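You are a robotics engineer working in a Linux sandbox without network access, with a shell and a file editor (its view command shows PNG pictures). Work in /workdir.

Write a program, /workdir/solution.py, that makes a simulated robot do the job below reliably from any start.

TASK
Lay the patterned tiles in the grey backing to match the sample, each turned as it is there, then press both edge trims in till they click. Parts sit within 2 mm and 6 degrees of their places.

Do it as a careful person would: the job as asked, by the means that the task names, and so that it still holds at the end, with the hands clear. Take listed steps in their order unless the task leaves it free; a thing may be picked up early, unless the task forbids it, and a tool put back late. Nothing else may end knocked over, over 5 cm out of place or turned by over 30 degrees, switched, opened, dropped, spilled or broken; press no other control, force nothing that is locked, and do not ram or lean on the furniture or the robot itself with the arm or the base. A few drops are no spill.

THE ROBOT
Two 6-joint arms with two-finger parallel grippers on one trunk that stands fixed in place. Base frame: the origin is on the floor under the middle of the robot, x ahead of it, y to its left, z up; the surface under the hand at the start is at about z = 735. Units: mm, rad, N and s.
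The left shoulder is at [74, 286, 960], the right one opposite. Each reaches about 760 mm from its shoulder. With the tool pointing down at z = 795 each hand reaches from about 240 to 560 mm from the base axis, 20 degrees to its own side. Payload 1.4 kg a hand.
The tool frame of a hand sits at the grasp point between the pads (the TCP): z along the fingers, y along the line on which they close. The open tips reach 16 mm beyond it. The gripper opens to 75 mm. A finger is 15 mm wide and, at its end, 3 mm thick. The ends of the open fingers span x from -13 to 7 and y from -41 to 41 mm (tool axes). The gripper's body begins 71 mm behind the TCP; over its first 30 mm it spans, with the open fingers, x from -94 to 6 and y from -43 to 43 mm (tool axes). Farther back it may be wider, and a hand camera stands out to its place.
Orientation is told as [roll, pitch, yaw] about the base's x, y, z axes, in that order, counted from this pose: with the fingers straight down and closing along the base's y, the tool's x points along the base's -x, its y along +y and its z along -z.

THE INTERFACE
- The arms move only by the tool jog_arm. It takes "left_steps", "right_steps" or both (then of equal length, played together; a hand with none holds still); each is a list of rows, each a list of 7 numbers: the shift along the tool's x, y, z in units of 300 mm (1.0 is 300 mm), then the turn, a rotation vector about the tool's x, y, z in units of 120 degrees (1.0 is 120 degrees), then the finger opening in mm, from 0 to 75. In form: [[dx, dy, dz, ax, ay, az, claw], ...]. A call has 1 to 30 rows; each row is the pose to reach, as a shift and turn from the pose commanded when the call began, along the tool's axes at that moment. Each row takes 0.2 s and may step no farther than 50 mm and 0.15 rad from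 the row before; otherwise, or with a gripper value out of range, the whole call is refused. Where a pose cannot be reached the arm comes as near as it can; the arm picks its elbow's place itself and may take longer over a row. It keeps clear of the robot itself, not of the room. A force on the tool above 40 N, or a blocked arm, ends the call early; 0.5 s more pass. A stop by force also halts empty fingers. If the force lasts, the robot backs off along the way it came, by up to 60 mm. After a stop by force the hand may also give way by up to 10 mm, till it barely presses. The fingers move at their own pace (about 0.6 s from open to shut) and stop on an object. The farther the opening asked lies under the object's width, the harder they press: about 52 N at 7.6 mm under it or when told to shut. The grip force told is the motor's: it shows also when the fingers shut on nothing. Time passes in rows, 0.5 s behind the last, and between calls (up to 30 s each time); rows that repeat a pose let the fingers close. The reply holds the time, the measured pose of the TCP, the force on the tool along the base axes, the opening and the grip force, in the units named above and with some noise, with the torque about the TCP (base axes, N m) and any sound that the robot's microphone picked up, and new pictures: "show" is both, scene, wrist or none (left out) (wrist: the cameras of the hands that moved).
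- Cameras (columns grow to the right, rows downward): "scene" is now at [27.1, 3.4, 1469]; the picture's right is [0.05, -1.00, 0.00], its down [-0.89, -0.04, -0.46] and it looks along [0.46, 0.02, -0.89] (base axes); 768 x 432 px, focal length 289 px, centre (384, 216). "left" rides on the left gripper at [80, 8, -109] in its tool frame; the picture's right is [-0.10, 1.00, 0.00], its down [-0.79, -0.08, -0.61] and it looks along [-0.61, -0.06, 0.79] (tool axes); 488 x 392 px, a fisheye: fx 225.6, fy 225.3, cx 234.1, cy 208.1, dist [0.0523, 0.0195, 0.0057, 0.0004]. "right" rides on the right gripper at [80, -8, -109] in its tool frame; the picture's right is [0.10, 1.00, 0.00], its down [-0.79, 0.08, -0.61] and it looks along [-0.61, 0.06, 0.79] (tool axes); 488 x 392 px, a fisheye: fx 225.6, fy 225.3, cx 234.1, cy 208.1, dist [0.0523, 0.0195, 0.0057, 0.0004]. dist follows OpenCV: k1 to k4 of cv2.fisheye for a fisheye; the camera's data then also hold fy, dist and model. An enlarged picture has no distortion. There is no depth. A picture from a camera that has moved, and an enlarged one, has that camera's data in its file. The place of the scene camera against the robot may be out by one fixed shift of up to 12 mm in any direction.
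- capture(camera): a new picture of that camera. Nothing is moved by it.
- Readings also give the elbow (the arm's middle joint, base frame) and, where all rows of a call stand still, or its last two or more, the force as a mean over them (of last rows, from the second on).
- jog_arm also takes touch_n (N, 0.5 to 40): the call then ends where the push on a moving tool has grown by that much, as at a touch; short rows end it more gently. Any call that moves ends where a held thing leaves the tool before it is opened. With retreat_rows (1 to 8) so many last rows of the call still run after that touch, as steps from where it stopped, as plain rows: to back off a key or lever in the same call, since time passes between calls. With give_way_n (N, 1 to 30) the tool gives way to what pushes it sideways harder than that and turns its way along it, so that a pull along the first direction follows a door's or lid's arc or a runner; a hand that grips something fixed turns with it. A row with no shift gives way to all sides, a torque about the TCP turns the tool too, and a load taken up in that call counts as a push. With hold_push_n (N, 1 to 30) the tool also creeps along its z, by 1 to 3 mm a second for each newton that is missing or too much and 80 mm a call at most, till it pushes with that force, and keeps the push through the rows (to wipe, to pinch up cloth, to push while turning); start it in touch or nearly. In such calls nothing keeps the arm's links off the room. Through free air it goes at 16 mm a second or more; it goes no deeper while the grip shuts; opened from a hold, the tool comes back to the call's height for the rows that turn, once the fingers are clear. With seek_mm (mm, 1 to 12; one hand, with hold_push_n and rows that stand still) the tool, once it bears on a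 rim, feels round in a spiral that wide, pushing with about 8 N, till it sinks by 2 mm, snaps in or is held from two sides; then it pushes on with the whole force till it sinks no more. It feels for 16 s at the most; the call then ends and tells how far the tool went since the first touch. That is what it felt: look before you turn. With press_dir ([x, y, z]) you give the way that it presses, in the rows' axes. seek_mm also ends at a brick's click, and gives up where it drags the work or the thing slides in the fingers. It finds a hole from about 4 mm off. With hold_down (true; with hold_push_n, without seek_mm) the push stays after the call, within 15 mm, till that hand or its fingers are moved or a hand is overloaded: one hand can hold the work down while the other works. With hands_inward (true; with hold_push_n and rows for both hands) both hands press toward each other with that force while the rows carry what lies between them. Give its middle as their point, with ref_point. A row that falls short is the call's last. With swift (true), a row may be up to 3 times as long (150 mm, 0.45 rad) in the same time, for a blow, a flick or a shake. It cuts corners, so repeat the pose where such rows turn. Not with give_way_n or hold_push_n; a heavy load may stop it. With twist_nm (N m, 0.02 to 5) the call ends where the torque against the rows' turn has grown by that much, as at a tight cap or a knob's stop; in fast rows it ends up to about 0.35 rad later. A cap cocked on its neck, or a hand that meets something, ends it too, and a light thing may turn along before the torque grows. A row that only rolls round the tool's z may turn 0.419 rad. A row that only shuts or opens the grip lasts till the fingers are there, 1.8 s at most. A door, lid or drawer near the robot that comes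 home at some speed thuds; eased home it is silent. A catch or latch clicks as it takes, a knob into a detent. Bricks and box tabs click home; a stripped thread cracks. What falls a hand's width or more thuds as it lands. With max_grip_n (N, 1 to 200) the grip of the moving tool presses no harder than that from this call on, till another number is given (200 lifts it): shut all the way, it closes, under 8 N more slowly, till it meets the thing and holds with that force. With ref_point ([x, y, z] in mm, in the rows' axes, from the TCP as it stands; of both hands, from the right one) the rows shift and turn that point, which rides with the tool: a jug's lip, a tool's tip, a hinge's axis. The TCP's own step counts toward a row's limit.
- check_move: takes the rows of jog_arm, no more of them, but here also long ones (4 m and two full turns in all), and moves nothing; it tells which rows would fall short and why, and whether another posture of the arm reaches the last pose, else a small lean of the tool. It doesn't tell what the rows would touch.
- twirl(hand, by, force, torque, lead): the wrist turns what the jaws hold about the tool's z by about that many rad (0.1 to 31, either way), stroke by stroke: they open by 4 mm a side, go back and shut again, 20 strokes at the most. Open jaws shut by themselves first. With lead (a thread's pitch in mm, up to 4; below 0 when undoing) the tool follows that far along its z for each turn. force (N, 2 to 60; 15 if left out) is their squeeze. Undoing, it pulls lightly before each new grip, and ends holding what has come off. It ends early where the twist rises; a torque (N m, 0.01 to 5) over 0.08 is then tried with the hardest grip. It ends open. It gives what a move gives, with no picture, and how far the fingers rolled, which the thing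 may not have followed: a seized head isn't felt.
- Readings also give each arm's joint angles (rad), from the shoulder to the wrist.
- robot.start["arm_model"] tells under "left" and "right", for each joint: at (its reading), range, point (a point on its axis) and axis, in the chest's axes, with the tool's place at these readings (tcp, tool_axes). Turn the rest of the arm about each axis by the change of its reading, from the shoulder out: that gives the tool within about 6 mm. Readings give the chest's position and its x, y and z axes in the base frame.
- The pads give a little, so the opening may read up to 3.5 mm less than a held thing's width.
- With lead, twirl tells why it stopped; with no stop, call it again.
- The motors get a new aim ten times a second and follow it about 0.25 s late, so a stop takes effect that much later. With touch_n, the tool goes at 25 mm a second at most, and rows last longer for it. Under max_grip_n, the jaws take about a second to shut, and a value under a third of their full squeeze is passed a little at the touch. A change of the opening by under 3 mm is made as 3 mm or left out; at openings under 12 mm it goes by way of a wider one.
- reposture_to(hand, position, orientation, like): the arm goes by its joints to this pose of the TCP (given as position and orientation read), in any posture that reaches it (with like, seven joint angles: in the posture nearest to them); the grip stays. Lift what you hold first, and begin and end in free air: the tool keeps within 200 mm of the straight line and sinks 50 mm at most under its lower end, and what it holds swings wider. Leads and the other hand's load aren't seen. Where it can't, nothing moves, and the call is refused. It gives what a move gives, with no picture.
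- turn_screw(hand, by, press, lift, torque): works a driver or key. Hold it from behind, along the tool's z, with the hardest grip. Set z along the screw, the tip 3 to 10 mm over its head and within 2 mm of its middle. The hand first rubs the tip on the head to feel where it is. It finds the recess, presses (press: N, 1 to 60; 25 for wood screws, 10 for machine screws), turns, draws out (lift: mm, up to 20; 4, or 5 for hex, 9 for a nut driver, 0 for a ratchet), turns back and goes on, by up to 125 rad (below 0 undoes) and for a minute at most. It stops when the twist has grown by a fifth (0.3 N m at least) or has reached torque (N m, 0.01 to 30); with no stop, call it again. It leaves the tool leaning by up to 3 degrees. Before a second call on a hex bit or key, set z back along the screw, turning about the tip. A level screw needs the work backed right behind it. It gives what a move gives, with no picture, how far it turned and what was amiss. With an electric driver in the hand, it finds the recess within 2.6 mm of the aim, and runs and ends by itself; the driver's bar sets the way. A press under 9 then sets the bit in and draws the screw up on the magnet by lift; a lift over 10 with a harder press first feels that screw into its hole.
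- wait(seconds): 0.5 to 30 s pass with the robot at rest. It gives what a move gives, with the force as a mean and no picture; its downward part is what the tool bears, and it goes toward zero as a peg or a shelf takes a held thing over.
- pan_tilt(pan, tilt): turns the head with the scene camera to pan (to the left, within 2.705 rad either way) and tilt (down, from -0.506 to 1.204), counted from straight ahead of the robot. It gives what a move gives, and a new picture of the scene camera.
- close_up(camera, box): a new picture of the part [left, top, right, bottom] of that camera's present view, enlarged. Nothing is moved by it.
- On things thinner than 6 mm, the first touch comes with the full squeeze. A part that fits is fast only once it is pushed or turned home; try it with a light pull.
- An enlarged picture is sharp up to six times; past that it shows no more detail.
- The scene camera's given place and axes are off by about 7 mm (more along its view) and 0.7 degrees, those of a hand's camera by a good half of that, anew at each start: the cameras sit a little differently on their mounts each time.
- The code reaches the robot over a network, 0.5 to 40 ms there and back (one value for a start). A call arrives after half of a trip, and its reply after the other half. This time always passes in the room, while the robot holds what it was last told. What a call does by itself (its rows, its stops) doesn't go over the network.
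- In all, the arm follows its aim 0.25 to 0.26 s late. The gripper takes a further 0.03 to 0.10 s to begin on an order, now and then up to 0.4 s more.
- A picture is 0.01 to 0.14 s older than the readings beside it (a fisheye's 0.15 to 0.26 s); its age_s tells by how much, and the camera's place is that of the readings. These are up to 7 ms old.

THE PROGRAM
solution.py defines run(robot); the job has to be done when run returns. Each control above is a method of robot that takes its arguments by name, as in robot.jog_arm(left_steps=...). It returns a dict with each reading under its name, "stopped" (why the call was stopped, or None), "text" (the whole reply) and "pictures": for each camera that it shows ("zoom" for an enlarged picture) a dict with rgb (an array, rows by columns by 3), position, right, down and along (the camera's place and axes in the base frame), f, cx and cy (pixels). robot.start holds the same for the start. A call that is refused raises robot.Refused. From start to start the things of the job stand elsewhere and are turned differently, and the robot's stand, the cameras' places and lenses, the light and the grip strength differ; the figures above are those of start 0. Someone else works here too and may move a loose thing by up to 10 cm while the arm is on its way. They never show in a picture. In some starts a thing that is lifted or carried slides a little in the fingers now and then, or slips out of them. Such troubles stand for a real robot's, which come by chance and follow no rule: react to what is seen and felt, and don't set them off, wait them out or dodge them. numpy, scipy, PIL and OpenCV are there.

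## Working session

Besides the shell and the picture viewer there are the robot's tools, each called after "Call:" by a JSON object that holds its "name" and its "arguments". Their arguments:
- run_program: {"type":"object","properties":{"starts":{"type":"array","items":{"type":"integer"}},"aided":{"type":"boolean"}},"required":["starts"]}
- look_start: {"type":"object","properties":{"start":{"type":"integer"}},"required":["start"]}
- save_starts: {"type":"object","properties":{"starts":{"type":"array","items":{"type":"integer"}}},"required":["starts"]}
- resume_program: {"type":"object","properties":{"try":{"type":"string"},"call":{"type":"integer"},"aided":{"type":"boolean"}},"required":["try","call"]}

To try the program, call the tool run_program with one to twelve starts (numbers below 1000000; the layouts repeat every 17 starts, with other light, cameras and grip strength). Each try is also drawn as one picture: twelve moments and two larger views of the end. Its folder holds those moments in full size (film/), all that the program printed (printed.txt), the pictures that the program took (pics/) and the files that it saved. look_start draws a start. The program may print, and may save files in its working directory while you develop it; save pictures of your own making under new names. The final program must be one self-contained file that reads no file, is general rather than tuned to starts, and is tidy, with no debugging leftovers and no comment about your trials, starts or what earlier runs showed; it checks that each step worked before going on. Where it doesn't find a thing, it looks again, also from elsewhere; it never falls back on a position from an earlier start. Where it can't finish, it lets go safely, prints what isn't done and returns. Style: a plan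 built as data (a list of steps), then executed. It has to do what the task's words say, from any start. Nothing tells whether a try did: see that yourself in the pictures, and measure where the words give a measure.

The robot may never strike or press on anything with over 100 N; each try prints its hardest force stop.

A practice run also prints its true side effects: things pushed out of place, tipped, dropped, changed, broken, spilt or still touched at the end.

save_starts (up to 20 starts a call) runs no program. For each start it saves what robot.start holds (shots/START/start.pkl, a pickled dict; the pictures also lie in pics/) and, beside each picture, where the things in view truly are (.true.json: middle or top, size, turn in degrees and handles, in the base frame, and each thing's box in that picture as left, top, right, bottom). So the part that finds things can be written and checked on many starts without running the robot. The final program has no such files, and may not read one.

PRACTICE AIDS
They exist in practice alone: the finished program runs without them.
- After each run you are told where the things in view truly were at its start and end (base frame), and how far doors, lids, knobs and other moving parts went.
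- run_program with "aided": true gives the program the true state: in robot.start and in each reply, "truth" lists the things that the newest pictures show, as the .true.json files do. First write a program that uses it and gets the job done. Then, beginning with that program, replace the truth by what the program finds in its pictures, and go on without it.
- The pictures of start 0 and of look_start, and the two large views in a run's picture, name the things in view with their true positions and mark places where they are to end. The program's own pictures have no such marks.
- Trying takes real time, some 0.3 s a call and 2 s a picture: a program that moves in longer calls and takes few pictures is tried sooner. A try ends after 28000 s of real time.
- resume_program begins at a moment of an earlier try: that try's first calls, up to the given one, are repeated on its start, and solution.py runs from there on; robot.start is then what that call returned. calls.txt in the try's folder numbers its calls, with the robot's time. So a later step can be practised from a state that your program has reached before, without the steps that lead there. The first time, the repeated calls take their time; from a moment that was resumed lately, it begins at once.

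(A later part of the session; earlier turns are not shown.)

```bash
cd /workdir; sed -n 420,601p src/h_job.py; cat src/i_plan.py
```

```text
        """See that every cell shows what the sample shows, and lay anew what does not."""
        scene, unseen = self.scene, set(range(len(CELLS)))
        for cell in sorted(unseen - scene.laid):
            self.lay_tile(cell)
        for side, place in itertools.product(sorted(SIDES, key=lambda side: side not in self.out), CHECK_VIEWS):
            if unseen and (arm := self.visit(side, scene.kit @ view(side, *place))):
                picture = arm.look()
                kit = self.track_backing(arm, picture)
                for cell in list(unseen) if kit is not None else ():
                    kind, seat = scene.wanted[cell][0], inv(arm.eye) @ kit @ scene.seat(cell)
                    fit = picture.fit(seat, TILE_FINE[kind], (3, 2, 1.2), belief((3, 3, 0.3), (0.005, 0.005, 0.1)))
                    if fit.support > 0.7 and shows(picture, kind, seat, 0.4) and np.abs(corner_misses(fit.frame, seat)).max() < 2:
                        unseen.remove(cell)
        scene.doubtful = unseen
        self.clear_doubts()

    def take_trim(self, move):
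        """Find the trim's near end from above, look again from just over it, and grip it."""
        trim, place, (side, grip) = move
        arm = self.use(side)
        for shift in (25, 85, -55, 145):
            self.travel(arm, arm.within_reach(raised(place @ pose(Y * shift) @ grip, 45)), opening=OPEN)
            if (frame := self.see_trim(arm, trim, place, (14, 120))) is not None:
                arm.move(raised(frame @ grip, 16), pace=8, opening=TRIM_OPENING)
                arm.settle(raised(frame @ grip, 16), 1.6)
                frame = self.see_trim(arm, trim, trim.frame, (4, 5))
                break
        if frame is None:
            self.miss(arm, trim, "the trim is not where it was")
        arm.move(frame @ grip, pace=8)
        arm.settle(frame @ grip, 0.7)
        for either in self.arms.values():
            either.clicks = 0
        self.close_on(arm, trim, frame, move, 0, 200)
        self.see_held_trim(14, 40)

    def see_held_trim(self, *spreads):
        """Measure how far along its length the trim is held, looking ever farther from where it should be."""
        load, arm = self.load, self.load.arm
        picture, guess = arm.look(), inv(arm.mount) @ load.in_hand
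        for spread in spreads:
            fit = fit_trim(picture, guess, (1, spread), HELD_TRIM)
            if shows_trim(picture, fit):
                load.in_hand = load.in_hand @ pose(Y * (inv(guess) @ fit.frame)[1, 3])
                return

    def tongue(self, groove, lean):
        """The held trim's lower edge in a slot's frame: at its near end, under the grip and at its far end."""
        load = self.load
        stations = (TRIM_HALF[1], inv(load.in_hand)[1, 3], -TRIM_HALF[1])
        edge = [(-TONGUE_HALF * lean, y, -TRIM_HEIGHT) for y in stations]
        return carry(inv(groove) @ load.arm.tool @ load.in_hand, edge) * (lean, 1, 1)

    def level_trim(self, slot):
        """Press the trim on the flat tiles, so that it is known again how it lies in the fingers."""
        load, arm = self.load, self.load.arm
        rest = beside(slot, arm.tool @ load.in_hand)

        def tool(kit, height):
            return raised(kit @ rest, height) @ inv(load.in_hand)

        self.travel(arm, tool(self.scene.kit, 12), CLEAR + 3, pace=9)
        kit = self.find_backing(arm)
        arm.move(tool(kit, 9), pace=6)
        arm.settle(tool(kit, 9), 1.0)
        for _ in range(9):
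            if arm.lead[2] > -9:
                arm.edge(tool(kit, (inv(kit @ rest) @ arm.tool @ load.in_hand)[2, 3] - 4))
        kit = self.see_backing(arm, kit)
        lying = inv(kit) @ arm.tool @ load.in_hand
        load.in_hand = inv(arm.tool) @ kit @ flat(*lying[:2, 3], rest[2, 3], heading(lying))
        arm.relax()

    def enter_slot(self, slot):
        """Dip one corner of the tongue into the slot, slide it to the slot's end, and lower the rest."""
        load, arm, scene = self.load, self.load.arm, self.scene
        groove = mouth(slot, arm.tool @ load.in_hand)
        lean = self.planner.trim_lean(arm.side, scene.kit @ groove, inv(load.in_hand))

        def tool(kit, *corner):
            return entering(kit @ groove, lean, *corner) @ inv(load.in_hand)

        self.travel(arm, raised(tool(scene.kit, *OVER_SLOT), 14), pace=9)
        self.see_held_trim(12)
        kit = self.find_backing(arm)
        for _ in range(4):
            arm.move(tool(kit, *OVER_SLOT), pace=6)
            arm.settle(tool(kit, *OVER_SLOT), 1.0)
            kit = self.see_backing(arm, kit)
            points = self.tongue(kit @ groove, lean)
            if np.all(np.abs(points[0] - OVER_SLOT) < (1.2, 1.5, 2.0)):
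                break
        for _ in range(16):
            stages = [stage for stage in ENTRY if not stage.done(*points)]
            if ENTRY[-1] not in stages or norm(arm.lead) > 20:
                break
            arm.edge(tool(kit, *stages[0].aim(points[0])), pace=3)
            kit = self.see_backing(arm, kit)
            points = self.tongue(kit @ groove, lean)
        if not ENTRY[-1].done(*points):
            raise Trouble("the trim did not go into its slot")
        self.push(arm, arm.tool, FIRM_PUSH)
        if not arm.clicks and self.tongue(self.see_backing(arm, kit) @ groove, lean)[1, 2] > -5.3:
            raise Trouble("the trim is only part way in its slot")

    def push(self, arm, touch, limit):
        """Press down from a light touch, some newtons more at a time, till there is a click or the limit is reached."""
        clicks, depth = arm.clicks, max(10.0, -arm.lead[2] + 3)
        while arm.clicks == clicks and arm.force[2] < limit and depth < 125:
            arm.bear(raised(touch, -depth))
            if arm.tool[2, 3] < touch[2, 3] - 10:
                raise Trouble("the fingers slid off the trim")
            depth += np.clip(4 * depth / max(arm.force[2], 1), 3, 12)
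        arm.relax()

    def insert_trim(self, slot):
        """Set a trim in one of the backing's slots and press it down with the hand that holds it."""
        if self.load is None:
            self.search()
            self.take_trim(self.planner.trim_move(slot))
        arm = self.load.arm
        if not arm.clicks:
            self.level_trim(slot)
            self.enter_slot(slot)
        self.let_go(15)
        self.scene.slotted.add(slot)
        arm.move(raised(arm.tool, 25), pace=8)

    def press_trim(self, slot):
        """Press on the middle of a trim with the shut fingertips, harder than a hand that holds it can."""
        top = flat(SLOTS[slot], 0, TRIM_RESTING)
        arm, grip = self.reach_for("press the trim", top, TOUCH_GRIPS, 0, PRESSING)
        kit = self.find_backing(arm)
        arm.move(raised(kit @ top @ grip, 4), pace=5)
        arm.settle(raised(kit @ top @ grip, 3), 0.7)
        touch = self.see_backing(arm, kit) @ top @ grip
        arm.settle(raised(touch, 1), 0.7)
        self.push(arm, touch, HARDEST_PUSH)
        arm.move(raised(arm.tool, 20), pace=8)

    def click_trim(self, slot):
        """See to it that a trim has clicked; one that will not is taken up and set in anew."""
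        scene = self.scene
        if slot not in scene.slotted:
            self.insert_trim(slot)
        for _ in range(2):
            if not self.clicked:
                self.press_trim(slot)
        if not self.clicked:
            scene.slotted.remove(slot)
            scene.loose.append(Part("trim", scene.resting(scene.kit @ pose(X * SLOTS[slot]))))
            raise Trouble("the trim did not click")

    @property
    def clicked(self):
        """Whether a click has been heard since the last trim was taken."""
        return any(arm.clicks for arm in self.arms.values())

    def recover(self):
        """Ease off, see whether the load is still there, and get clear of the board."""
        for arm in (self.arms[side] for side in self.out):
            arm.relax()
            if self.load and not self.load.held:
                self.lost, self.load = Loss(arm.side, arm.tool @ self.load.in_hand), None
            if self.load and self.load.part.kind == "trim" and arm.clicks:
                continue
            if self.load is None:
                arm.grip(min(OPEN, max(arm.opening, arm.gap + 8 * (arm.gap > arm.opening + 2))))
            arm.move(arm.within_reach(raised(arm.tool, max(5.0, 50 + TIP - arm.tool[2, 3]))), pace=8)

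    def put_back(self):
        """Set down what is still in a hand, about where it came from."""
        if load := self.load:
            places = [pose(X * shift) @ load.part.frame for shift in (0, 15, -15, 30, -30)]
            self.set_down(min(places, key=lambda place: np.isinf(self.planner.effort(load.arm.side, place @ inv(load.in_hand)))))

    def withdraw(self):
        """Take the empty hands away."""
        if self.load:
            self.let_go(OPEN)
        for side in list(self.out):
            self.park(side)


# ---------------------------------------------------------------- the plan

Step = namedtuple("Step", "title action arguments tries")

PLAN = [
    Step("find the backing with the left camera", Job.locate, ("left",), 2),
    Step("read the sample", Job.read_sample, ("left",), 2),
    Step("survey the left side", Job.survey, ("left",), 3),
    Step("find the backing with the right camera", Job.locate, ("right",), 2),
    Step("survey the right side", Job.survey, ("right",), 3),
    Step("find all parts", Job.find_parts, (), 3),
    *(Step(f"lay the tile in row {row + 1}, column {column + 1}", Job.lay_tile, (5 * row + column,), 8)
      for column in range(5) for row in range(2)),
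    Step("check the tiles", Job.check_tiles, (), 6),
    Step("press the near trim into its slot", Job.insert_trim, (0,), 8),
    Step("make the near trim click", Job.click_trim, (0,), 8),
    Step("press the far trim into its slot", Job.insert_trim, (1,), 8),
    Step("make the far trim click", Job.click_trim, (1,), 8),
    Step("check the finished panel", Job.check_tiles, (), 3),
]
GIVING_UP = [Step("get clear", Job.recover, (), 2), Step("put back what is held", Job.put_back, (), 3)]
WITHDRAW = Step("take the hands away", Job.withdraw, (), 4)


def perform(job, step, refused):
    """Try a step till it works; whether it did."""
    job.planner.tried.clear()
    for attempt in range(step.tries):
        try:
            if attempt:
                job.recover()
            step.action(job, *step.arguments)
            return True
        except (Trouble, refused) as trouble:
            print(f"{step.title}: {trouble}")
    return False


def run(robot):
    job, undone = Job(robot), list(PLAN)
    while undone and perform(job, undone[0], robot.Refused):
        undone.pop(0)
    for step in GIVING_UP if undone else ():
        perform(job, step, robot.Refused)
    if not perform(job, WITHDRAW, robot.Refused):
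        undone.append(WITHDRAW)
    print("Not done: " + "; ".join(step.title for step in undone) if undone else "The tiles are laid and both trims have clicked home.")
```

```bash
cd /workdir; cat src/d_chain.py src/e_arm.py
```

```text
# ---------------------------------------------------------------- kinematics

MOVING_JOINTS = [0, 1, 3, 4, 5, 6]
LEAST_BEND = 0.42


def angle_about(axis, a, b):
    return np.arctan2(axis @ np.cross(a, b), a @ b - (a @ axis) * (b @ axis))


class Chain:
    """One arm's joints: a swivel, three parallel hinges, and two wrist axes that meet."""

    def __init__(self, start, side):
        model = start["arm_model"][side]
        chest = pose(start["chest position"], np.array(start["chest axes"]).T)
        self.home = np.array(model["at"])[MOVING_JOINTS]
        self.limits = np.array(model["range"])[MOVING_JOINTS]
        self.points = carry(chest, np.array(model["point"])[MOVING_JOINTS])
        axes = np.array(model["axis"])[MOVING_JOINTS] @ chest[:3, :3].T
        self.axes = axes / norm(axes)[:, None]
        self.tool = chest @ pose(model["tcp"], Rotation.from_matrix(np.array(model["tool_axes"]).T).as_matrix())
        self.wrist = self.points[4] + self.axes[4] * ((self.points[5] - self.points[4]) @ self.axes[4])
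        self.wrist_in_tool = carry(inv(self.tool), self.wrist)
        self.upper, self.fore = np.diff(self.points[1:4], axis=0)
        self.bend = angle_about(self.axes[2], self.upper, self.fore)

    def forward(self, angles):
        """The tool's pose, and its Jacobian: shift and turn along the base axes per joint."""
        frame, points, axes = np.eye(4), [], []
        for point, axis, change in zip(self.points, self.axes, angles - self.home):
            points.append(carry(frame, point))
            axes.append(frame[:3, :3] @ axis)
            rotation = turn(axis * change)
            frame = frame @ pose(point - rotation @ point, rotation)
        frame = frame @ self.tool
        return frame, np.r_[np.cross(axes, frame[:3, 3] - points).T, np.transpose(axes)]

    def inverse(self, frame):
        """The joint angles for a tool pose; the arm comes out straight if the pose is too far."""
        swivel_axis, hinge, _, _, yaw_axis, roll_axis = self.axes
        foot, shoulder, _, knuckle = self.points[:4]
        wrist = carry(frame, self.wrist_in_tool) - foot
        swivel = angle_about(swivel_axis, self.wrist - foot, wrist)
        back = turn(-swivel * swivel_axis)
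        spin = back @ frame[:3, :3] @ self.tool[:3, :3].T
        pointing = spin @ roll_axis
        sense = np.sign(hinge @ np.cross(yaw_axis, roll_axis))
        yaw = sense * (np.arcsin(np.clip(hinge @ pointing, -1, 1)) - np.arcsin(hinge @ roll_axis))
        yawed = turn(yaw * yaw_axis)
        pitch = angle_about(hinge, yawed @ roll_axis, pointing)
        pitched = turn(pitch * hinge)
        roll = angle_about(roll_axis, yaw_axis, (pitched @ yawed).T @ spin @ yaw_axis)
        reach = foot + back @ wrist - pitched @ (self.wrist - knuckle) - shoulder
        a, b = norm(self.upper), norm(self.fore)
        elbow = np.arccos(np.clip((reach @ reach - a * a - b * b) / (2 * a * b), -1, 1)) - self.bend
        lift = angle_about(hinge, self.upper + turn(elbow * hinge) @ self.fore, reach)
        angles = self.home + (swivel, lift, elbow, pitch - lift - elbow, yaw, roll)
        middle = self.limits.mean(axis=1)
        return middle + wrap(angles - middle)

    def room(self, angles):
        """How far (rad) the joints keep from their limits and from a straight elbow."""
        bend = self.bend + angles[2] - self.home[2]
        return min((angles - self.limits[:, 0]).min(), (self.limits[:, 1] - angles).min(), (bend - LEAST_BEND) / 2)


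# ---------------------------------------------------------------- arms

OPEN = 75.0
ROW_UNITS = np.repeat([300.0, 120 * DEG], 3)
TIPS_BOX = [130, 110, 340, 280]
JOINT_DOUBT, BASE_DOUBT = 0.05, (15.0, 15.0, 8.0, 0.003, 0.003, 0.05)
TRAIL = np.array([2.7, 6.0, 1.5, 2.5, 3.5, 4.5]) / 1000
READING_RATIO = 120.0
SIGHTING_DOUBT = np.repeat([1.2, 0.004], 3)
STAND_FRONT, STAND_TOP = 173.0, 890.0
HAND_CORNERS = np.r_[box((-7, 7), (-23, 23), (TIP,)), box((-80, 7), (-63, 63), (-64,)), box((60, 88), (-25, 25), (-152,))]


class Trouble(Exception):
    """Something did not go as it should; the step may be tried again."""


class OutOfReach(Trouble):
    """An arm cannot get to a pose."""


class Arm:
    """One arm with its camera.  Its poses are true ones in the kit frame, as far as they are learnt."""

    def __init__(self, robot, side):
        self.robot, self.side, self.chain = robot, side, Chain(robot.start, side)
        self.base, self.first_base, self.drift = np.eye(4), np.eye(4), np.zeros(6)
        self.offsets, self.sightings = np.zeros(6), []
        self.note(robot.start)
        self.aim, self.strain, self.opening, self.clicks = self.angles, np.zeros(6), OPEN, 0
        self.lens = Picture(robot.start["pictures"][side])
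        self.mount = inv(self.chain.forward(self.angles)[0]) @ self.lens.told

    def note(self, reply):
        """Take in the readings; the tool's position refines the rounded joint angles."""
        angles = np.array(reply[self.side + "_joint angles"])[MOVING_JOINTS]
        frame, jacobian = self.chain.forward(angles)
        push = jacobian[:3]
        miss = np.array(reply[self.side + "_position"]) - frame[:3, 3]
        self.angles = angles + push.T @ np.linalg.solve(push @ push.T + READING_RATIO ** 2 * np.eye(3), miss)
        self.gap = reply[self.side + "_finger_gap"]
        self.force = np.array(reply[self.side + "_contact_force"])

    def posed(self, angles):
        return self.base @ self.chain.forward(angles + self.offsets)[0]

    def solve(self, frame):
        """The joint readings at which the tool truly has this pose."""
        return self.chain.inverse(inv(self.base) @ frame) - self.offsets

    def room(self, frame):
        return self.chain.room(self.solve(frame))

    def intrusion(self, frame):
        """How far the hand would reach into the space that the robot keeps free before its stand."""
        corners = carry(self.chain.forward(self.solve(frame))[0], HAND_CORNERS)
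        return (STAND_FRONT - corners[corners[:, 2] < STAND_TOP, 0]).max(initial=0.0)

    @property
    def tool(self):
        return self.posed(self.angles)

    @property
    def eye(self):
        return self.tool @ self.mount

    def look(self, zoom=None):
        """A new picture from the hand's camera, with the hand masked out."""
        reply = self.robot.close_up(camera=self.side, box=zoom) if zoom else self.robot.capture(camera=self.side)
        picture = Picture(next(iter(reply["pictures"].values())))
        picture.whole, picture.free = picture.free, picture.masked(inv(self.mount), hand_bodies(self.gap))
        return picture

    def look_at(self, point, radius):
        """An enlarged picture of what is within `radius` of a point."""
        point = carry(inv(self.eye), point)
        size = np.array(self.lens.free.shape[::-1])
        half = np.clip(self.lens.focal[0] * radius / norm(point), 40, 150)
        centre = np.clip(self.lens.project(point), half + 1, size - half - 1)
        return self.look(np.round(np.r_[centre - half, centre + half]).astype(int).tolist())

    def find_fingers(self):
        """Learn where the camera sits on the hand from the outline of the open fingers."""
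        picture, edges = self.look(TIPS_BOX), finger_edges(self.gap)
        facing = self.mount[:3, :3].T
        start = picture.best_shift(inv(self.mount), edges, lattice((10, 1), (10, 1), (17.5, 2.5)) @ facing, picture.whole)
        fit = picture.fit(start, edges, (3, 2, 1, 0.6), belief(8, 0.02), picture.whole)
        if fit.support > 0.78:
            self.mount = inv(fit.frame)
        return fit.support > 0.78

    def learn(self, fit, kit):
        """Improve the joints' offsets and the base's pose with one more sighting of the backing at `kit`."""
        seen = inv(self.mount @ fit.frame)
        lever = np.eye(6)
        lever[:3, 3:] = np.cross(np.eye(3), seen[:3, 3])
        lever, seen = np.kron(np.eye(2), kit[:3, :3]) @ lever, kit @ seen
        if not self.sightings:
            guess = seen @ inv(self.tool) @ self.base
            self.base = flat(0, 0, 0, heading(guess))
            self.base[:3, 3] = seen[:3, 3] - self.tool[:3, 3]
            self.first_base = self.base
        spread = lever @ np.linalg.inv(fit.information + belief(50, 0.2)) @ lever.T + np.diag(SIGHTING_DOUBT ** 2)
        self.sightings.append((self.angles, seen, np.linalg.inv(spread)))
        prior = np.diag(np.r_[np.full(6, JOINT_DOUBT), BASE_DOUBT] ** -2.0)
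        for _ in range(3):
            normal, pull = prior.copy(), -prior @ np.r_[self.offsets, self.drift]
            back = np.kron(np.eye(2), self.base[:3, :3].T)
            for angles, seen, weight in self.sightings:
                frame, jacobian = self.chain.forward(angles + self.offsets)
                rigid = np.eye(6)
                rigid[:3, 3:] = np.cross(frame[:3, 3], np.eye(3))
                jacobian = back.T @ np.c_[jacobian, rigid]
                frame = self.base @ frame
                miss = np.r_[seen[:3, 3] - frame[:3, 3], rotvec(seen[:3, :3] @ frame[:3, :3].T)]
                weight = weight / (1 + miss @ weight @ miss / 25) if len(self.sightings) > 2 else weight
                normal += jacobian.T @ weight @ jacobian
                pull += jacobian.T @ weight @ miss
            step = np.linalg.solve(normal, pull)
            self.offsets, self.drift = self.offsets + step[:6], self.drift + step[6:]
            self.base = self.first_base @ twist(self.drift)

    def send(self, aims, opening=None, **options):
        """Aim the motors at these joint angles in turn."""
        self.opening = self.opening if opening is None else float(opening)
        frames = [self.chain.forward(self.aim)[0]]
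        for angles in aims:
            last, frame = frames[-1], self.chain.forward(angles)[0]
            step = untwist(inv(last) @ frame)
            count = int(max(norm(step[:3]) / 45, norm(step[3:]) / 0.14)) + 1
            frames += [between(last, frame, (k + 1) / count) for k in range(count)]
        for first in range(0, len(frames) - 1, 30):
            steps = [untwist(inv(frames[first]) @ frame) / ROW_UNITS for frame in frames[first + 1:first + 31]]
            rows = [np.round(step, 7).tolist() + [self.opening] for step in steps]
            reply = self.robot.jog_arm(**{self.side + "_steps": rows}, **options)
            self.note(reply)
            self.clicks += any(line.startswith("heard") and ("snap" in line or "click" in line)
                               for line in reply["text"].splitlines())
            if reply["stopped"] or "out of reach" in reply["text"]:
                self.aim, self.strain = self.angles, np.zeros(6)
                if reply["stopped"]:
                    raise Trouble(f"the {self.side} arm {reply['stopped']}")
                raise OutOfReach(f"the robot is in the way of its {self.side} arm")
        self.aim = aims[-1]

    def within_reach(self, frame):
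        """The pose, drawn in level toward the shoulder as far as it has to be, if that helps."""
        inward = (carry(self.base, self.chain.points[0]) - frame[:3, 3]) * (1, 1, 0)
        for distance in range(0, 200, 4):
            nearer = pose(inward * distance / norm(inward)) @ frame
            if self.room(nearer) > 0.03:
                return nearer
        return frame

    def route(self, first, goal, pace):
        """Joint angles from the first ones to the goal's, with the tool on a straight line where it can be."""
        a, b = self.posed(first), self.posed(goal)
        count = max(norm(b[:3, 3] - a[:3, 3]) / pace, np.abs(goal - first).max() / min(0.13, pace / 150))
        count = int(1.3 * count) + 1
        stations = []
        for share in np.arange(1, count) / count:
            share = share * share * (3 - 2 * share)
            angles = first + share * (goal - first)
            frame = pose(a[:3, 3] + share * (b[:3, 3] - a[:3, 3]), self.posed(angles)[:3, :3])
            frame = frame if self.room(frame) > 0 else self.within_reach(frame)
            stations.append(self.solve(frame) if self.room(frame) > 0 else angles)
        return stations + [goal]

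    def edge(self, *frames, pace=4.0, rest=1, opening=None):
        """Shift the aim by what the tool lacks of these poses, and by as much as friction makes each joint trail."""
        goals = [self.solve(frame) for frame in frames]
        if min(map(self.chain.room, goals)) < -0.03:
            raise OutOfReach(f"the {self.side} arm does not reach that far")
        lead, last, aims = np.clip(self.aim - self.angles, -TRAIL, TRAIL), self.angles, []
        self.strain += self.aim - self.angles - lead
        self.aim = self.angles + lead
        for goal in goals:
            for angles in self.route(last, goal, pace):
                lead, last = np.clip(lead + 3 * (angles - last), -TRAIL, TRAIL), angles
                aims.append(angles + lead)
        self.send(aims + aims[-1:] * rest, opening)

    def move(self, *frames, pace=24.0, opening=None):
        """Go through free air, where nothing but friction and weight keeps the tool from its aim."""
        self.edge(*frames, pace=pace, rest=2, opening=opening)
        self.aim, self.strain = self.angles + np.clip(self.aim - self.angles, -TRAIL, TRAIL), np.zeros(6)

    @property
    def lead(self):
        """How far the aim has run ahead of a tool that is held back."""
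        return (self.posed(self.aim + self.strain) - self.tool)[:3, 3]

    def settle(self, frame, slack):
        """Work against the joints' friction till the readings put the tool at this pose."""
        for attempt in range(6):
            miss = untwist(inv(self.tool) @ frame)
            if max(np.abs(miss[:3]).max(), 60 * norm(miss[3:])) < slack * (1 + attempt / 5):
                return
            self.edge(between(self.tool, frame, 0.85 if attempt else 1), pace=5)
            if norm(self.lead) > 14:
                raise Trouble(f"something holds the {self.side} hand back")

    def bear(self, frame, pace=6.0, rest=1, **options):
        """Aim at a pose that may lie beyond what the tool touches; the soft joints then press."""
        self.aim, self.strain = self.aim + self.strain, np.zeros(6)
        aims = self.route(self.aim, self.solve(frame), pace)
        self.send(aims + aims[-1:] * rest, **options)

    def relax(self):
        self.bear(self.tool, pace=10)

    def grip(self, opening, squeeze=200):
        """Work the fingers while the aim stays as it is."""
        self.send([self.aim] * 3, opening, max_grip_n=squeeze)
```

```bash
cd /workdir; cat src/f_find.py; cat dev/trace.py; cat dev/fault2.py
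```

```text
# ---------------------------------------------------------------- finding things

TILE_ROUGH = {kind: tile_edges(kind, 7) for kind in KINDS}
TILE_FINE = {kind: tile_edges(kind, 2.5) for kind in KINDS}
TILE_PLAIN = {kind: edges._replace(mix=np.full_like(edges.mix, ANY_MIX)) for kind, edges in TILE_FINE.items()}
TILE_PATTERN = {kind: chosen(edges, np.abs(edges.points).max(axis=1) < TILE_HALF - 2) for kind, edges in TILE_FINE.items()}
TRIM_ROUGH, TRIM_FINE = trim_edges(10), trim_edges(3)
TRIM_END = chosen(TRIM_FINE, TRIM_FINE.points[:, 1] > TRIM_HALF[1] - 1)
TILE_LEANS = [turn(Z * way) @ X * lean * DEG for lean in (15, 30, 45, 60) for way in np.arange(8) * QUARTER / 2]
LOOSE_TILE = belief(12, 0.1)
STANDING_TRIM = belief((8, 8, 0.5), (0.002, 0.002, 0.05))
HELD_TRIM = belief((0.5, 5, 0.3), 0.002)
FACE = lattice((21, 3), (21, 3), (0, 1))
RIM = lattice((75, 150), (150, 5), (0, 1))
TINTS, GREY_TINTS = np.array([MIXES[kind] for kind in KINDS]), (0.25, 0.12, 0.08)


def coloured(kind, quarter):
    """Which points of a tile's face are coloured (1), white (-1) or on the border (0)."""
    patch = (pattern(kind) @ turn(Z * quarter * QUARTER)[:2, :2].T).astype(np.float32)
    depth = np.array([cv2.pointPolygonTest(patch, tuple(point[:2]), True) for point in FACE])
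    return np.sign(depth) * (np.abs(depth) > 2)


FACES = {(kind, quarter): coloured(kind, quarter) for kind in KINDS for quarter in range(4)}


def read_face(picture, frame, free=None):
    """The kind and the quarter turn of the pattern at this pose, and how well they fit, from 0 to 1."""
    seen = picture.in_view(frame, FACE, free)
    rgb = picture.read(picture.rgb, picture.project(carry(frame, FACE)))[:, 0]
    tint = rgb / (rgb.mean(axis=1, keepdims=True) + 1)
    best = (None, 0, 0.0)
    for (kind, quarter), face in FACES.items():
        colour, white = tint[seen & (face > 0)], tint[seen & (face < 0)]
        if min(len(colour), len(white)) > 12:
            contrast = colour.mean(axis=0) - white.mean(axis=0)
            score = contrast @ contrast / (contrast @ contrast + 2 * (colour.var(axis=0) + white.var(axis=0)).sum() + 1e-3)
            if KINDS[np.argmax(TINTS @ contrast)] == kind and score > best[2]:
                best = (kind, quarter, score)
    return best


def fit_backing(picture, frame, contents, free=None):
    """The fit of the backing with the parts that lie in it, whose patterns help."""
    fit = Fit(frame, 0.0, 0, None)
    bodies = [carry(part.frame, body) for part in contents for body in part.bodies]
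    patterns = [placed(part.frame, TILE_PATTERN[part.kind]) for part in contents if part.kind in KINDS]
    for reaches in ((9, 6, 4), (3, 2, 1.2)):
        edges = backing_edges(inv(fit.frame)[:3, 3], 4)
        edges = chosen(edges, picture.in_view(fit.frame, edges.points, picture.masked(fit.frame, bodies, 2)))
        fit = picture.fit(frame, joined([edges] + patterns), reaches, belief(20, 0.07), free, fit.frame)
    return fit


def search_backing(picture, eye, x_range, y_range, yaws, contents=(), free=None):
    """The backing in the camera's frame, wherever it lies near the xy plane of the frame that `eye` is in."""
    best, edges = None, rough_backing_edges()
    for lean in ((0, 0, 0), (4, 0, 0), (-4, 0, 0), (0, 4, 0), (0, -4, 0)):
        plane = inv(pose(eye[:3, 3], turn(np.array(lean) * DEG) @ eye[:3, :3]))
        view = TopView(picture, plane, x_range, y_range, 2.5, free)
        for _, place in view.search(edges, yaws, 0.05, 30, least_seen=0.5, most=3):
            fit = fit_backing(picture, plane @ place, contents, free)
            if best is None or fit.count * fit.support > best.count * best.support:
                best = fit
        if best and best.support > 0.85:
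            break
    return best if best and best.support > 0.7 and best.count > 250 else None


def search_sample(picture, easel):
    """The top of the sample's tiles in the camera's frame, wherever it is near the xy plane of `easel`."""
    rough, fine = sample_edges(12), sample_edges(5)
    for depth in (0, -20, 20, -40, 40, -65, 65, -90, 90):
        plane = easel @ pose(Z * depth)
        view = TopView(picture, plane, (-170, 170), (-280, 280), 2.0)
        for _, place in view.search(rough, np.arange(-12, 13, 3) * DEG, 0.05, 30, least_seen=0.9, most=3):
            fit = picture.fit(plane @ place, fine, (6, 4, 3, 3, 2, 2), belief(30, 0.2))
            if fit.count > 0.9 * len(fine.mix):
                return fit.frame
    return None


def refit_tile(picture, kind, guess, level, spread):
    """The best fit of a tile within `spread` of the guess, or else leaning any way from the `level` pose there.

    Several depths are tried, as a tile's side can pass for its top.
    """
    ray, shifts = guess[:3, 3] / norm(guess[:3, 3]), lattice((spread, 1), (spread, 1), (0, 1))
    leaning = [level @ pose(rotation=turn(lean)) for lean in TILE_LEANS]
    best, most = guess, 0
    for frame, depth in itertools.product([guess] + leaning, (0, 7, -7, 15, -15)):
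        start = picture.best_shift(pose(ray * depth) @ frame, TILE_ROUGH[kind], shifts)
        if frame is not guess:
            start = picture.fit(start, TILE_FINE[kind], (5, 4), belief(12, 0.25)).frame
        fit = picture.fit(start, TILE_FINE[kind], (4, 2.5, 1.5), LOOSE_TILE)
        merit = fit.count * (1 - abs(depth) / 150) * (1 if frame is guess else 0.85)
        if merit > most:
            best, most = fit.frame, merit
            if fit.support > 0.92:
                break
    return picture.fit(best, TILE_PLAIN[kind], (1.5, 0.8, 0.8), LOOSE_TILE)


def fit_held_tile(picture, kind, frame, closing):
    """The fit of a tile between the pads, where it can only slide and pivot; `closing` is its axis across them."""
    across = np.eye(3)[closing]
    edges = joined([TILE_PLAIN[kind], upright_edges(across, inv(frame)[:3, 3])])

    def fit(pivot, shifts, prior):
        start = picture.best_shift(frame @ pose(rotation=turn(across * pivot)), TILE_ROUGH[kind], shifts)
        start = picture.fit(frame, TILE_FINE[kind], (2.5, 1.5), prior, start=start).frame
        return picture.fit(frame, edges, (1.2, 0.8, 0.8), prior, start=start)

    best = fit(0, lattice((0, 1), (0, 1), (4, 0.5)), belief(0.3 - 0.15 * across + 5 * Z, 0.004 + 0.05 * across))
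    if best.support < 0.9:
        slides, prior = lattice(*((8 * (1 - share), 1) for share in across)), belief(5 - 4.7 * across, 0.02 + 0.3 * across)
        slid = max((fit(pivot * DEG, slides, prior) for pivot in (0, -7, 7, -15, 15)), key=lambda other: other.count)
        best = slid if slid.support > best.support + 0.07 else best
    return best


def shows(picture, kind, frame, clearness):
    """Whether the tile at this pose has this pattern, turned this way."""
    seen_kind, quarter, score = read_face(picture, frame)
    return (seen_kind, quarter) == (kind, 0) and score > clearness


def search_tiles(picture, plane, x_range, y_range, free=None):
    """The tiles near the xy plane of `plane`, as (kind, pose in the camera's frame, whether the fit is a sure one)."""
    view, found = TopView(picture, plane, x_range, y_range, 2.0, free), []
    for kind in KINDS:
        for score, place in view.search(TILE_ROUGH[kind], np.arange(0, 360, 6) * DEG, 0.25, 20, least_seen=0.6, most=20):
            fit = picture.fit(plane @ place, TILE_FINE[kind], (5, 3, 2, 1), LOOSE_TILE, free)
            if fit.support > 0.75 and fit.count > 0.45 * len(TILE_FINE[kind].mix) and shows(picture, kind, fit.frame, 0.55):
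                found.append((1 + fit.support, kind, fit.frame, True))
            elif score > 0.55 and shows(picture, kind, plane @ place, 0.35):
                found.append((score, kind, plane @ place, False))
    kept = []
    for _, kind, frame, sure in sorted(found, key=lambda item: -item[0]):
        if all(norm(np.cross(frame[:3, 3], other[:3, 3])) > 25 * norm(frame[:3, 3]) for _, other, _ in kept):
            kept.append((kind, frame, sure))
    return kept


def fit_trim(picture, frame, spread, prior, free=None):
    """A trim's fit, looked for within `spread` across and along it."""
    shifts = lattice((spread[0], 1), (spread[1], 1), (0, 1))
    return picture.fit(picture.best_shift(frame, TRIM_FINE, shifts, free), TRIM_FINE, (3, 2, 1.2), prior, free)


def shows_trim(picture, fit):
    """Whether a fit is that of a trim whose end at +y is in view."""
    return fit.support > 0.4 and picture.fit(fit.frame, TRIM_END, (2,), HELD_TRIM).count > 8


def stands_out(picture, frame, free=None):
    """Whether a trim at this pose looks more like metal than the board on both sides, along most of its length."""
    middle = lattice((0, 1), (130, 5), (0, 1))

    def metal(offset):
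        shade = picture.read(picture.rgb, picture.project(carry(frame, middle + offset)))[:, 0]
        return (shade @ MIXES["blue"]) / (shade.mean(axis=1) + 1)

    beside = [np.min([metal((side * x, 0, -TRIM_HEIGHT)) for x in (10, 16, 24)], axis=0) for side in (-1, 1)]
    seen = picture.in_view(frame, middle, free)
    return np.sum(seen & (metal(0) > np.maximum(*beside) + 0.05)) > 0.7 * seen.sum()


def same_line(a, b):
    """Whether two poses are those of one trim."""
    offsets = carry(inv(a) @ b, [Y * -60, Y * 60])
    return np.abs(offsets[:, 0]).max() < 18 and abs(offsets[:, 1].mean()) < 250


def search_trims(picture, plane, x_range, y_range, free=None):
    """The trims that stand with their tops near the xy plane of `plane`, as poses in the camera's frame."""
    view, found = TopView(picture, plane, x_range, y_range, 2.0, free), []
    for _, place in view.search(TRIM_ROUGH, np.arange(0, 180, 1.5) * DEG, 0.75, 20, least_seen=0.6, most=30):
        if not any(same_line(other, plane @ place) for other in found):
            fit = fit_trim(picture, plane @ place, (2, 24), STANDING_TRIM, free)
            if fit.support > 0.55 and stands_out(picture, fit.frame, free):
                found.append(fit.frame)
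    return found


def best_span(places, votes, reach, halves):
    """The sum of the votes in the best span, how many they are, and its middle, which is within `reach` of 0."""
    order = np.argsort(places)
    totals = np.r_[0, np.cumsum(votes[order])]
    middles, halves = (values.ravel() for values in np.meshgrid(np.arange(-reach, reach + 0.1, 0.5), halves))
    low, high = (np.searchsorted(places[order], middles + sign * halves) for sign in (-1, 1))
    best = np.argmax(totals[high] - totals[low] - halves / 10 - np.abs(middles) / 100)
    return totals[high[best]] - totals[low[best]], high[best] - low[best], middles[best]


def fit_fallen_trim(picture, kit, marks, guess, spread):
    """The pose in the backing's frame of a trim that is within `spread` of the guess, or None.

    Whichever face is up, the trim is the band in which the marks, seen from above, look as grey as the backing's rim.
    """
    marks, rim = (points[picture.in_view(kit, points)] for points in (marks, RIM))
    if min(len(marks), len(rim)) < 10:
        return None
    shade, white = (picture.read(picture.rgb, picture.project(carry(kit, points)))[:, 0] for points in (marks, rim))
    shade /= np.median(white, axis=0) + 1
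    level = shade.mean(axis=1)
    grey = (level > np.where(marks[:, 2] < 0, 0.4, 0.8)) & np.all(shade @ TINTS.T < np.outer(level, GREY_TINTS), axis=1)
    eye = inv(kit)[:3, 3]
    x, y, _ = carry(inv(guess), eye + (marks - eye) * ((guess[2, 3] - eye[2]) / (marks[:, 2:] - eye[2]))).T
    votes, near = np.where(grey, 1, -2), np.abs(y) < 115
    score, count, across, slant = max((*best_span((x + slant * y)[near], votes[near], spread[0], np.arange(4.5, 12)), slant)
                                      for slant in np.arange(-15, 15.1, 0.5) * DEG)
    if score < max(15, 0.5 * count):
        return None
    inside = np.abs(x + slant * y - across) < 3.5
    along = best_span(y[inside], votes[inside], spread[1], [TRIM_HALF[1]])[2]
    return guess @ flat(across, 0, 0, slant) @ pose(Y * along)


import pickle, copy, builtins, traceback, time as _time
np.set_printoptions(precision=1, suppress=True, linewidth=200)
U = np.repeat([1, DEG], 3)
def _things(rep):
    t = rep.get('truth') or []
    return [x for x in (t.get('things', []) if isinstance(t, dict) else t) if 'shirt' not in x['name']]
class _S: seen = []; n = 0; t = 0.0; lines = []; looks = []; states = {}; job = None; fmax = 0; jogs = []
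def log(*a): _S.lines.append('%4d %5.0f ' % (_S.n, _S.t) + ' '.join(str(x) for x in a))
def print(*a): log('!!', *a); builtins.print('%d %.0f' % (_S.n, _S.t), *a)
class _Robot:
    def __init__(s, r): _S.seen = [(t['name'], np.array(t['centre'])) for t in _things(r.start)]; s.r = r; s.start = r.start; s.Refused = r.Refused
    def __getattr__(s, k):
        def f(**kw):
            rep = getattr(s.r, k)(**kw); _S.n += 1; _S.t = rep.get('time_s', _S.t)
            if k == 'jog_arm':
                side = 'left' if 'left_steps' in kw else 'right'
                extra = [l for l in rep['text'].split('\n') if l and not l.startswith(('left_', 'right_', 'time', 'chest', 'head', 'truth', 'left joints', 'right joints'))]
                F = np.array(rep[side + '_contact_force'])
                _S.jogs.append((_S.n, side, len(kw[side + '_steps']), rep[side + '_position'], F, rep[side + '_finger_gap']))
                if extra or norm(F) > 7: log('   jog', side, 'F', F, 'gap', rep[side + '_finger_gap'], extra)
            for t in _things(rep):
                c = np.array(t['centre']); key = t['name']
                if not any(n == key and norm(c - o) < 2.5 for n, o in _S.seen):
                    _S.seen.append((key, c)); l = _S.job and _S.job.load
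                    if not (l and l.part.kind in key and c[2] > 771): log('      TRUTH', key, c, t.get('yaw'), t.get('tilt'))
            return rep
        return f
def _wrap(cls, name, after=None, before=None):
    old = getattr(cls, name)
    def new(self, *a, **k):
        if before: before(self, *a, **k)
        r = old(self, *a, **k)
        if after: after(self, r, *a, **k)
        return r
    setattr(cls, name, new)
def _u(T): return untwist(T) / U
def _look(a, p, zoom=None):
    j = _S.job; l = j.load
    _S.looks.append((_S.n, a.side, a.tool, a.mount, a.gap, copy.deepcopy(j.scene), l and (l.part.kind, l.in_hand)))
_wrap(Arm, 'look', _look)
_wrap(Arm, 'find_fingers', lambda a, r: log('fingers', a.side, r, a.mount[:3, 3]))
_fb = fit_backing
def fit_backing(*a, **k): _S.fb = _fb(*a, **k); return _S.fb
_fh = fit_held_tile
def fit_held_tile(p, k, f, c):
    r = _fh(p, k, f, c); log('    heldtile %.2f' % r.support, _u(inv(f) @ r.frame)); return r
_S.rf = (None, 0, 0)
_fr = fit_trim
def fit_trim(*a, **k): _S.fr = _fr(*a, **k); return _S.fr
_rf = read_face
def read_face(*a, **k): _S.rf = _rf(*a, **k); return _S.rf
_so = stands_out
def stands_out(*a, **k): _S.so = _so(*a, **k); return _S.so
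_cm = corner_misses
def corner_misses(f, g):
    r = _cm(f, g); log('      miss', _u(inv(g) @ f), 'xy %.2f' % np.abs(r[:, :2]).max()); return r
_wrap(Job, 'glimpse_backing', lambda j, r, a, p, g: log('    kit %.2f n%d' % (_S.fb.support, _S.fb.count), _u(inv(g) @ a.eye @ _S.fb.frame), 'NO' * (r is None)))
_rt = refit_tile
def refit_tile(p, k, f, l, s): _S.ft = _rt(p, k, f, l, s); _S.refits.append((_S.n, k, f, s, _S.ft.frame, _S.ft.support)); return _S.ft
_S.refits = []
_wrap(Job, 'see_tile', lambda j, r, a, k, g, s: log('    tile %.2f %s%d %.2f' % (_S.ft.support, str(_S.rf[0])[0], _S.rf[1], _S.rf[2]), _u(inv(g) @ a.eye @ _S.ft.frame), 'NO' * (r is None), 'F', a.force))
_wrap(Job, 'scan', lambda j, r, a: log('  scan', a.side, a.tool[:3, 3].round(), 'missing', dict(j.scene.missing()), 'loose', len(j.scene.loose)))
_wrap(Job, 'find_parts', lambda j, r: log('parts', [(p.kind[0], p.frame[:3, 3].round().astype(int).tolist(), round(heading(p.frame) / DEG)) for p in j.scene.loose]))
_wrap(Job, 'read_sample', lambda j, r, s: log('sample', ' '.join(k[0] + str(q) for k, q in j.scene.wanted), _u(j.scene.sample)))
_wrap(Job, 'take_tile', None, lambda j, m: log(' take', m.tile.kind, m.tile.frame[:3, 3].round(), m.grip.side, 'pitch %.0f' % ((np.pi - tilt(m.grip.frame)) / DEG), 'cell', m.cell, m.spot is not None and m.spot[:2, 3]))
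_wrap(Job, 'take_trim', None, lambda j, m: log(' take trim', m.trim.frame[:3, 3].round(), m.grip.side, 'head %.0f' % (heading(m.place) / DEG), 'lean', (m.place @ m.grip.frame)[:2, 2] / -DEG, 'off %.0f' % carry(m.grip.frame, Z * TIP)[1]))
_wrap(Job, 'see_trim', lambda j, r, a, t, g, s: log('    trim %.2f' % _S.fr.support, 'NO' if r is None else _u(inv(g) @ t.frame)))
_wrap(Job, 'close_on', lambda j, r, a, *k: log('  held gap', a.gap, 'F', a.force), lambda j, a, p, *k: log('  close'))
_wrap(Job, 'see_held_trim', lambda j, r, *a: log('  held trim %.2f' % _S.fr.support, _tr(j.load.in_hand)))
def _tr(h): return np.r_[carry(inv(h), Z * TIP), np.arcsin(h[2, 1]) / DEG, np.arcsin(h[1, 2]) / DEG]
_wrap(Job, 'tongue', lambda j, r, g, l: log('      tongue', l * away(g), r[0], 'held %.1f' % r[1, 2], 'far', r[2, [0, 2]], 'F', j.load.arm.force, 'L', j.load.arm.lead))
_wrap(Job, 'spot_fallen_trim', lambda j, r, p, k, g, s: log('    fallen', _u(g)[[0, 1, 2, 5]], None if r is None else _u(r)[[0, 1, 2, 5]]))
_wrap(Job, 'level_trim', lambda j, r, s: log('  levelled', _tr(j.load.in_hand)))
_wrap(Job, 'push', lambda j, r, a, *k: log('  pushed; clicks', a.clicks))
_wrap(Job, 'nudge', lambda j, r, *a: log('  NUDGED'))
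_wrap(Job, 'reach_for', lambda j, r, t, f, *a: log('  reach', t, r[0].side, _u(f)[[0, 1, 2, 5]], 'lean %.0f' % ((np.pi - tilt(r[1])) / DEG)))
_wrap(Job, 'let_go', lambda j, r, *a: log('  let go'))
_wrap(Job, 'recover', None, lambda j: log(' recover'))
_init = Job.__init__
def _i(j, r): _init(j, r); _S.job = j
Job.__init__ = _i
_perform = perform
def _state(job):
    robots = [a.robot for a in job.arms.values()]
    for a in job.arms.values(): a.robot = None
    lens = [a.lens for a in job.arms.values()]
    for a in job.arms.values(): a.lens = None
    try:
        d = dict(arms={k: {n: v for n, v in vars(a).items() if n not in ('chain', 'robot', 'lens')} for k, a in job.arms.items()}, out=list(job.out),
                 scene={**vars(job.scene), 'loose': [(p.kind, p.frame) for p in job.scene.loose]})
        return pickle.dumps(d)
    finally:
        for a, r, l in zip(job.arms.values(), robots, lens): a.robot, a.lens = r, l
def perform(job, step, refused):
    log('STEP', step.title); _S.states[step.title] = (_S.n, _state(job)); return _perform(job, step, refused)
_run = run
def run(robot):
    try: _run(_Robot(robot))
    except Exception: print(traceback.format_exc())
    finally:
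        open('log.txt', 'w').write('\n'.join(_S.lines) + '\n')
        looks = [(*l[:5], {**vars(l[5]), 'loose': [(p.kind, p.frame) for p in l[5].loose]}, l[6]) for l in _S.looks]
        pickle.dump((looks, _S.states, _S.jogs, _S.refits), open('trace.pkl', 'wb'))

_rng = None; _dropped = set()
def _seed(j):
    global _rng
    if _rng is None: _rng = np.random.default_rng(int(abs(j.arms['left'].robot.start['left_position'][0]) * 1000 + abs(j.arms['right'].robot.start['right_position'][1]) * 10))
    return _rng
def _tile(j, cell):
    l = j.load; r = _seed(j)
    if cell not in _dropped and r.random() < 0.7:
        _dropped.add(cell)
        end = raised(j.scene.kit @ j.scene.seat(cell), 22) @ inv(l.in_hand); rise = raised(l.arm.tool, max(0.0, CLEAR + TIP - l.arm.tool[2, 3])); over = raised(end, max(0.0, CLEAR + TIP - end[2, 3]))
        share = r.uniform(0, 1); a, b = l.arm.solve(rise), l.arm.solve(over)
        goal = pose(rise[:3, 3] + share * (over[:3, 3] - rise[:3, 3]), l.arm.posed(a + share * (b - a))[:3, :3])
        j.travel(l.arm, l.arm.within_reach(goal)); log('FAULT tile', l.part.kind, _u(l.arm.tool @ l.in_hand)); l.arm.grip(58)
        raise Trouble('forced drop')
_wrap(Job, 'put_tile', None, _tile)
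def _drop(j, slot):
    l = j.load
    if ('t', slot) not in _dropped:
        _dropped.add(('t', slot)); log('FAULT trim', _u(l.arm.tool @ l.in_hand)); l.arm.grip(16)
        raise Trouble('forced drop')
_wrap(Job, 'level_trim', None, _drop)
def print(*a):
    log('!!', *a)
    if 'forced' not in str(a[0]): builtins.print('%d' % _S.n, str(a[0])[:110] if 'Traceback' not in str(a[0]) else a[0])
```

```bash
cd /workdir; ls -t /tmp/*.py | head -8; cat dev/p2.py | head -40; for f in $(ls -t /tmp/*.py | head -8); do grep -l -i "meet\|taker" $f; done; grep -h "held gap" runs/019_*/log.txt runs/020_*/log.txt | awk '{print $5}' | awk '$1<30' | sort -n | tr '\n' ' '
```

```text
/tmp/t6.py
/tmp/e7.py
/tmp/t5.py
/tmp/e6.py
/tmp/t4.py
/tmp/e5.py
/tmp/t3.py
/tmp/e4.py
exec(open('/workdir/dev/lib.py').read())
W=[('blue',3),('yellow',1),('green',1),('yellow',2),('blue',2),('yellow',3),('blue',1),('green',3),('blue',0),('yellow',0)]
class R: pass
def mk(s):
    r=R(); r.start=pickle.load(open(f'shots/{s}/start.pkl','rb')); j=Job(r)
    TT=truth(s); b=np.array([t for t in TT if 'backing' in t['name']][0]['centre'])*[1,1,0]+[0,0,765]
    for a in j.arms.values(): a.base=pose(-b)
    T0=truth(11); sc=j.scene; sc.wanted=W; sc.sample=EASEL
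    sc.loose=[Part(t['name'].split()[0],flat(*(np.array(t['centre'])-[365,25,761]),(t['yaw']+90*('blue' in t['name']))*DEG)) for t in T0 if 'patterned' in t['name']]
    tr=[Part('trim',flat(*(np.array(t['centre'])-b)[:2],3,wrap((t['yaw']+90)*DEG,np.pi))) for t in TT if 'trim' in t['name']]
    if len(tr)<2: tr=[Part('trim',flat(x,0,3)) for x in(130,175)]
    sc.loose+=tr
    return j,b
def ang(g): 
    return '%s%d'%(g.side[0],round((np.pi-tilt(g.frame))/DEG))
if __name__=='__main__':
  for s in(0,1,2,3,4,5,6,7,8,9,10):
    j,b=mk(s); sc=j.scene; o=[]; t0=time.time()
    for cell in(0,5,1,6,2,7,3,8,4,9):
        j.planner.tried.clear()
        while cell not in sc.laid:
            m=j.planner.tile_move(cell); sc.loose.remove(m.tile)
            if m.spot is None: sc.laid.add(m.cell)
            else: sc.loose.append(Part(m.tile.kind,m.spot))
            o.append('%d:%s%s'%(m.cell,ang(m.grip),'' if m.spot is None else '>%s'%m.spot[:2,3]))
    t1=time.time()
    for slot in(0,1):
        j.planner.tried.clear()
        m=j.planner.trim_move(slot); sc.loose.remove(m.trim); sc.slotted.add(slot)
        g=j.planner.touch('p',flat(SLOTS[slot],0,15.5),TOUCH_GRIPS,PRESSING,m.grip.side)
        o.append('| %s'%np.round(j.planner.entry_costs(m.grip.side,mouth(slot,m.place),hand(0,45,-8.5,-QUARTER,-10*DEG)),2)+' x%.0f %s h%.0f lean%s off%.0f press %s'%(m.trim.frame[0,3],m.grip.side[0],heading(m.place)/DEG,((m.place@m.grip.frame)[:2,2]/-DEG).round(),carry(m.grip.frame,(0,0,16))[1],ang(g)))
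    o.append('push:'+' '.join(''.join(ang(j.planner.touch(str((c,q)),spun(flat(*CELLS[c],9),q)@pose(-X*30),PUSH_GRIPS,TOUCHING,'left')) for q in range(4)) for c in (0,4,5,9)))
    if 0: pass
    print(s,b[:2],'%.1f %.1f'%(t1-t0,time.time()-t1),' '.join(o))
    o=[]
    for name,L,base in(('F',FIRST_VIEWS,1),('Sa',SAMPLE_VIEWS,0),('Su',SURVEY_VIEWS,0),('Se',SEARCH_VIEWS,0),('C',CHECK_VIEWS,0)):
      for side in SIDES:
        a=j.arms[side]; q=[]
        for v in L:
            T=view(side,*v); T=a.base@T if base else T; T2=a.within_reach(T)
/tmp/t5.py
9.6 9.8 9.8 9.8 9.9 9.9 9.9 9.9 9.9 9.9 9.9 9.9 10.0 10.0 10.0 10.1 10.1 10.1 10.1 10.1 10.1 10.1 10.1 10.1 10.1 10.1 10.1 10.1 10.1 10.1 10.1 10.1 10.1 10.1 10.1 10.1 
```

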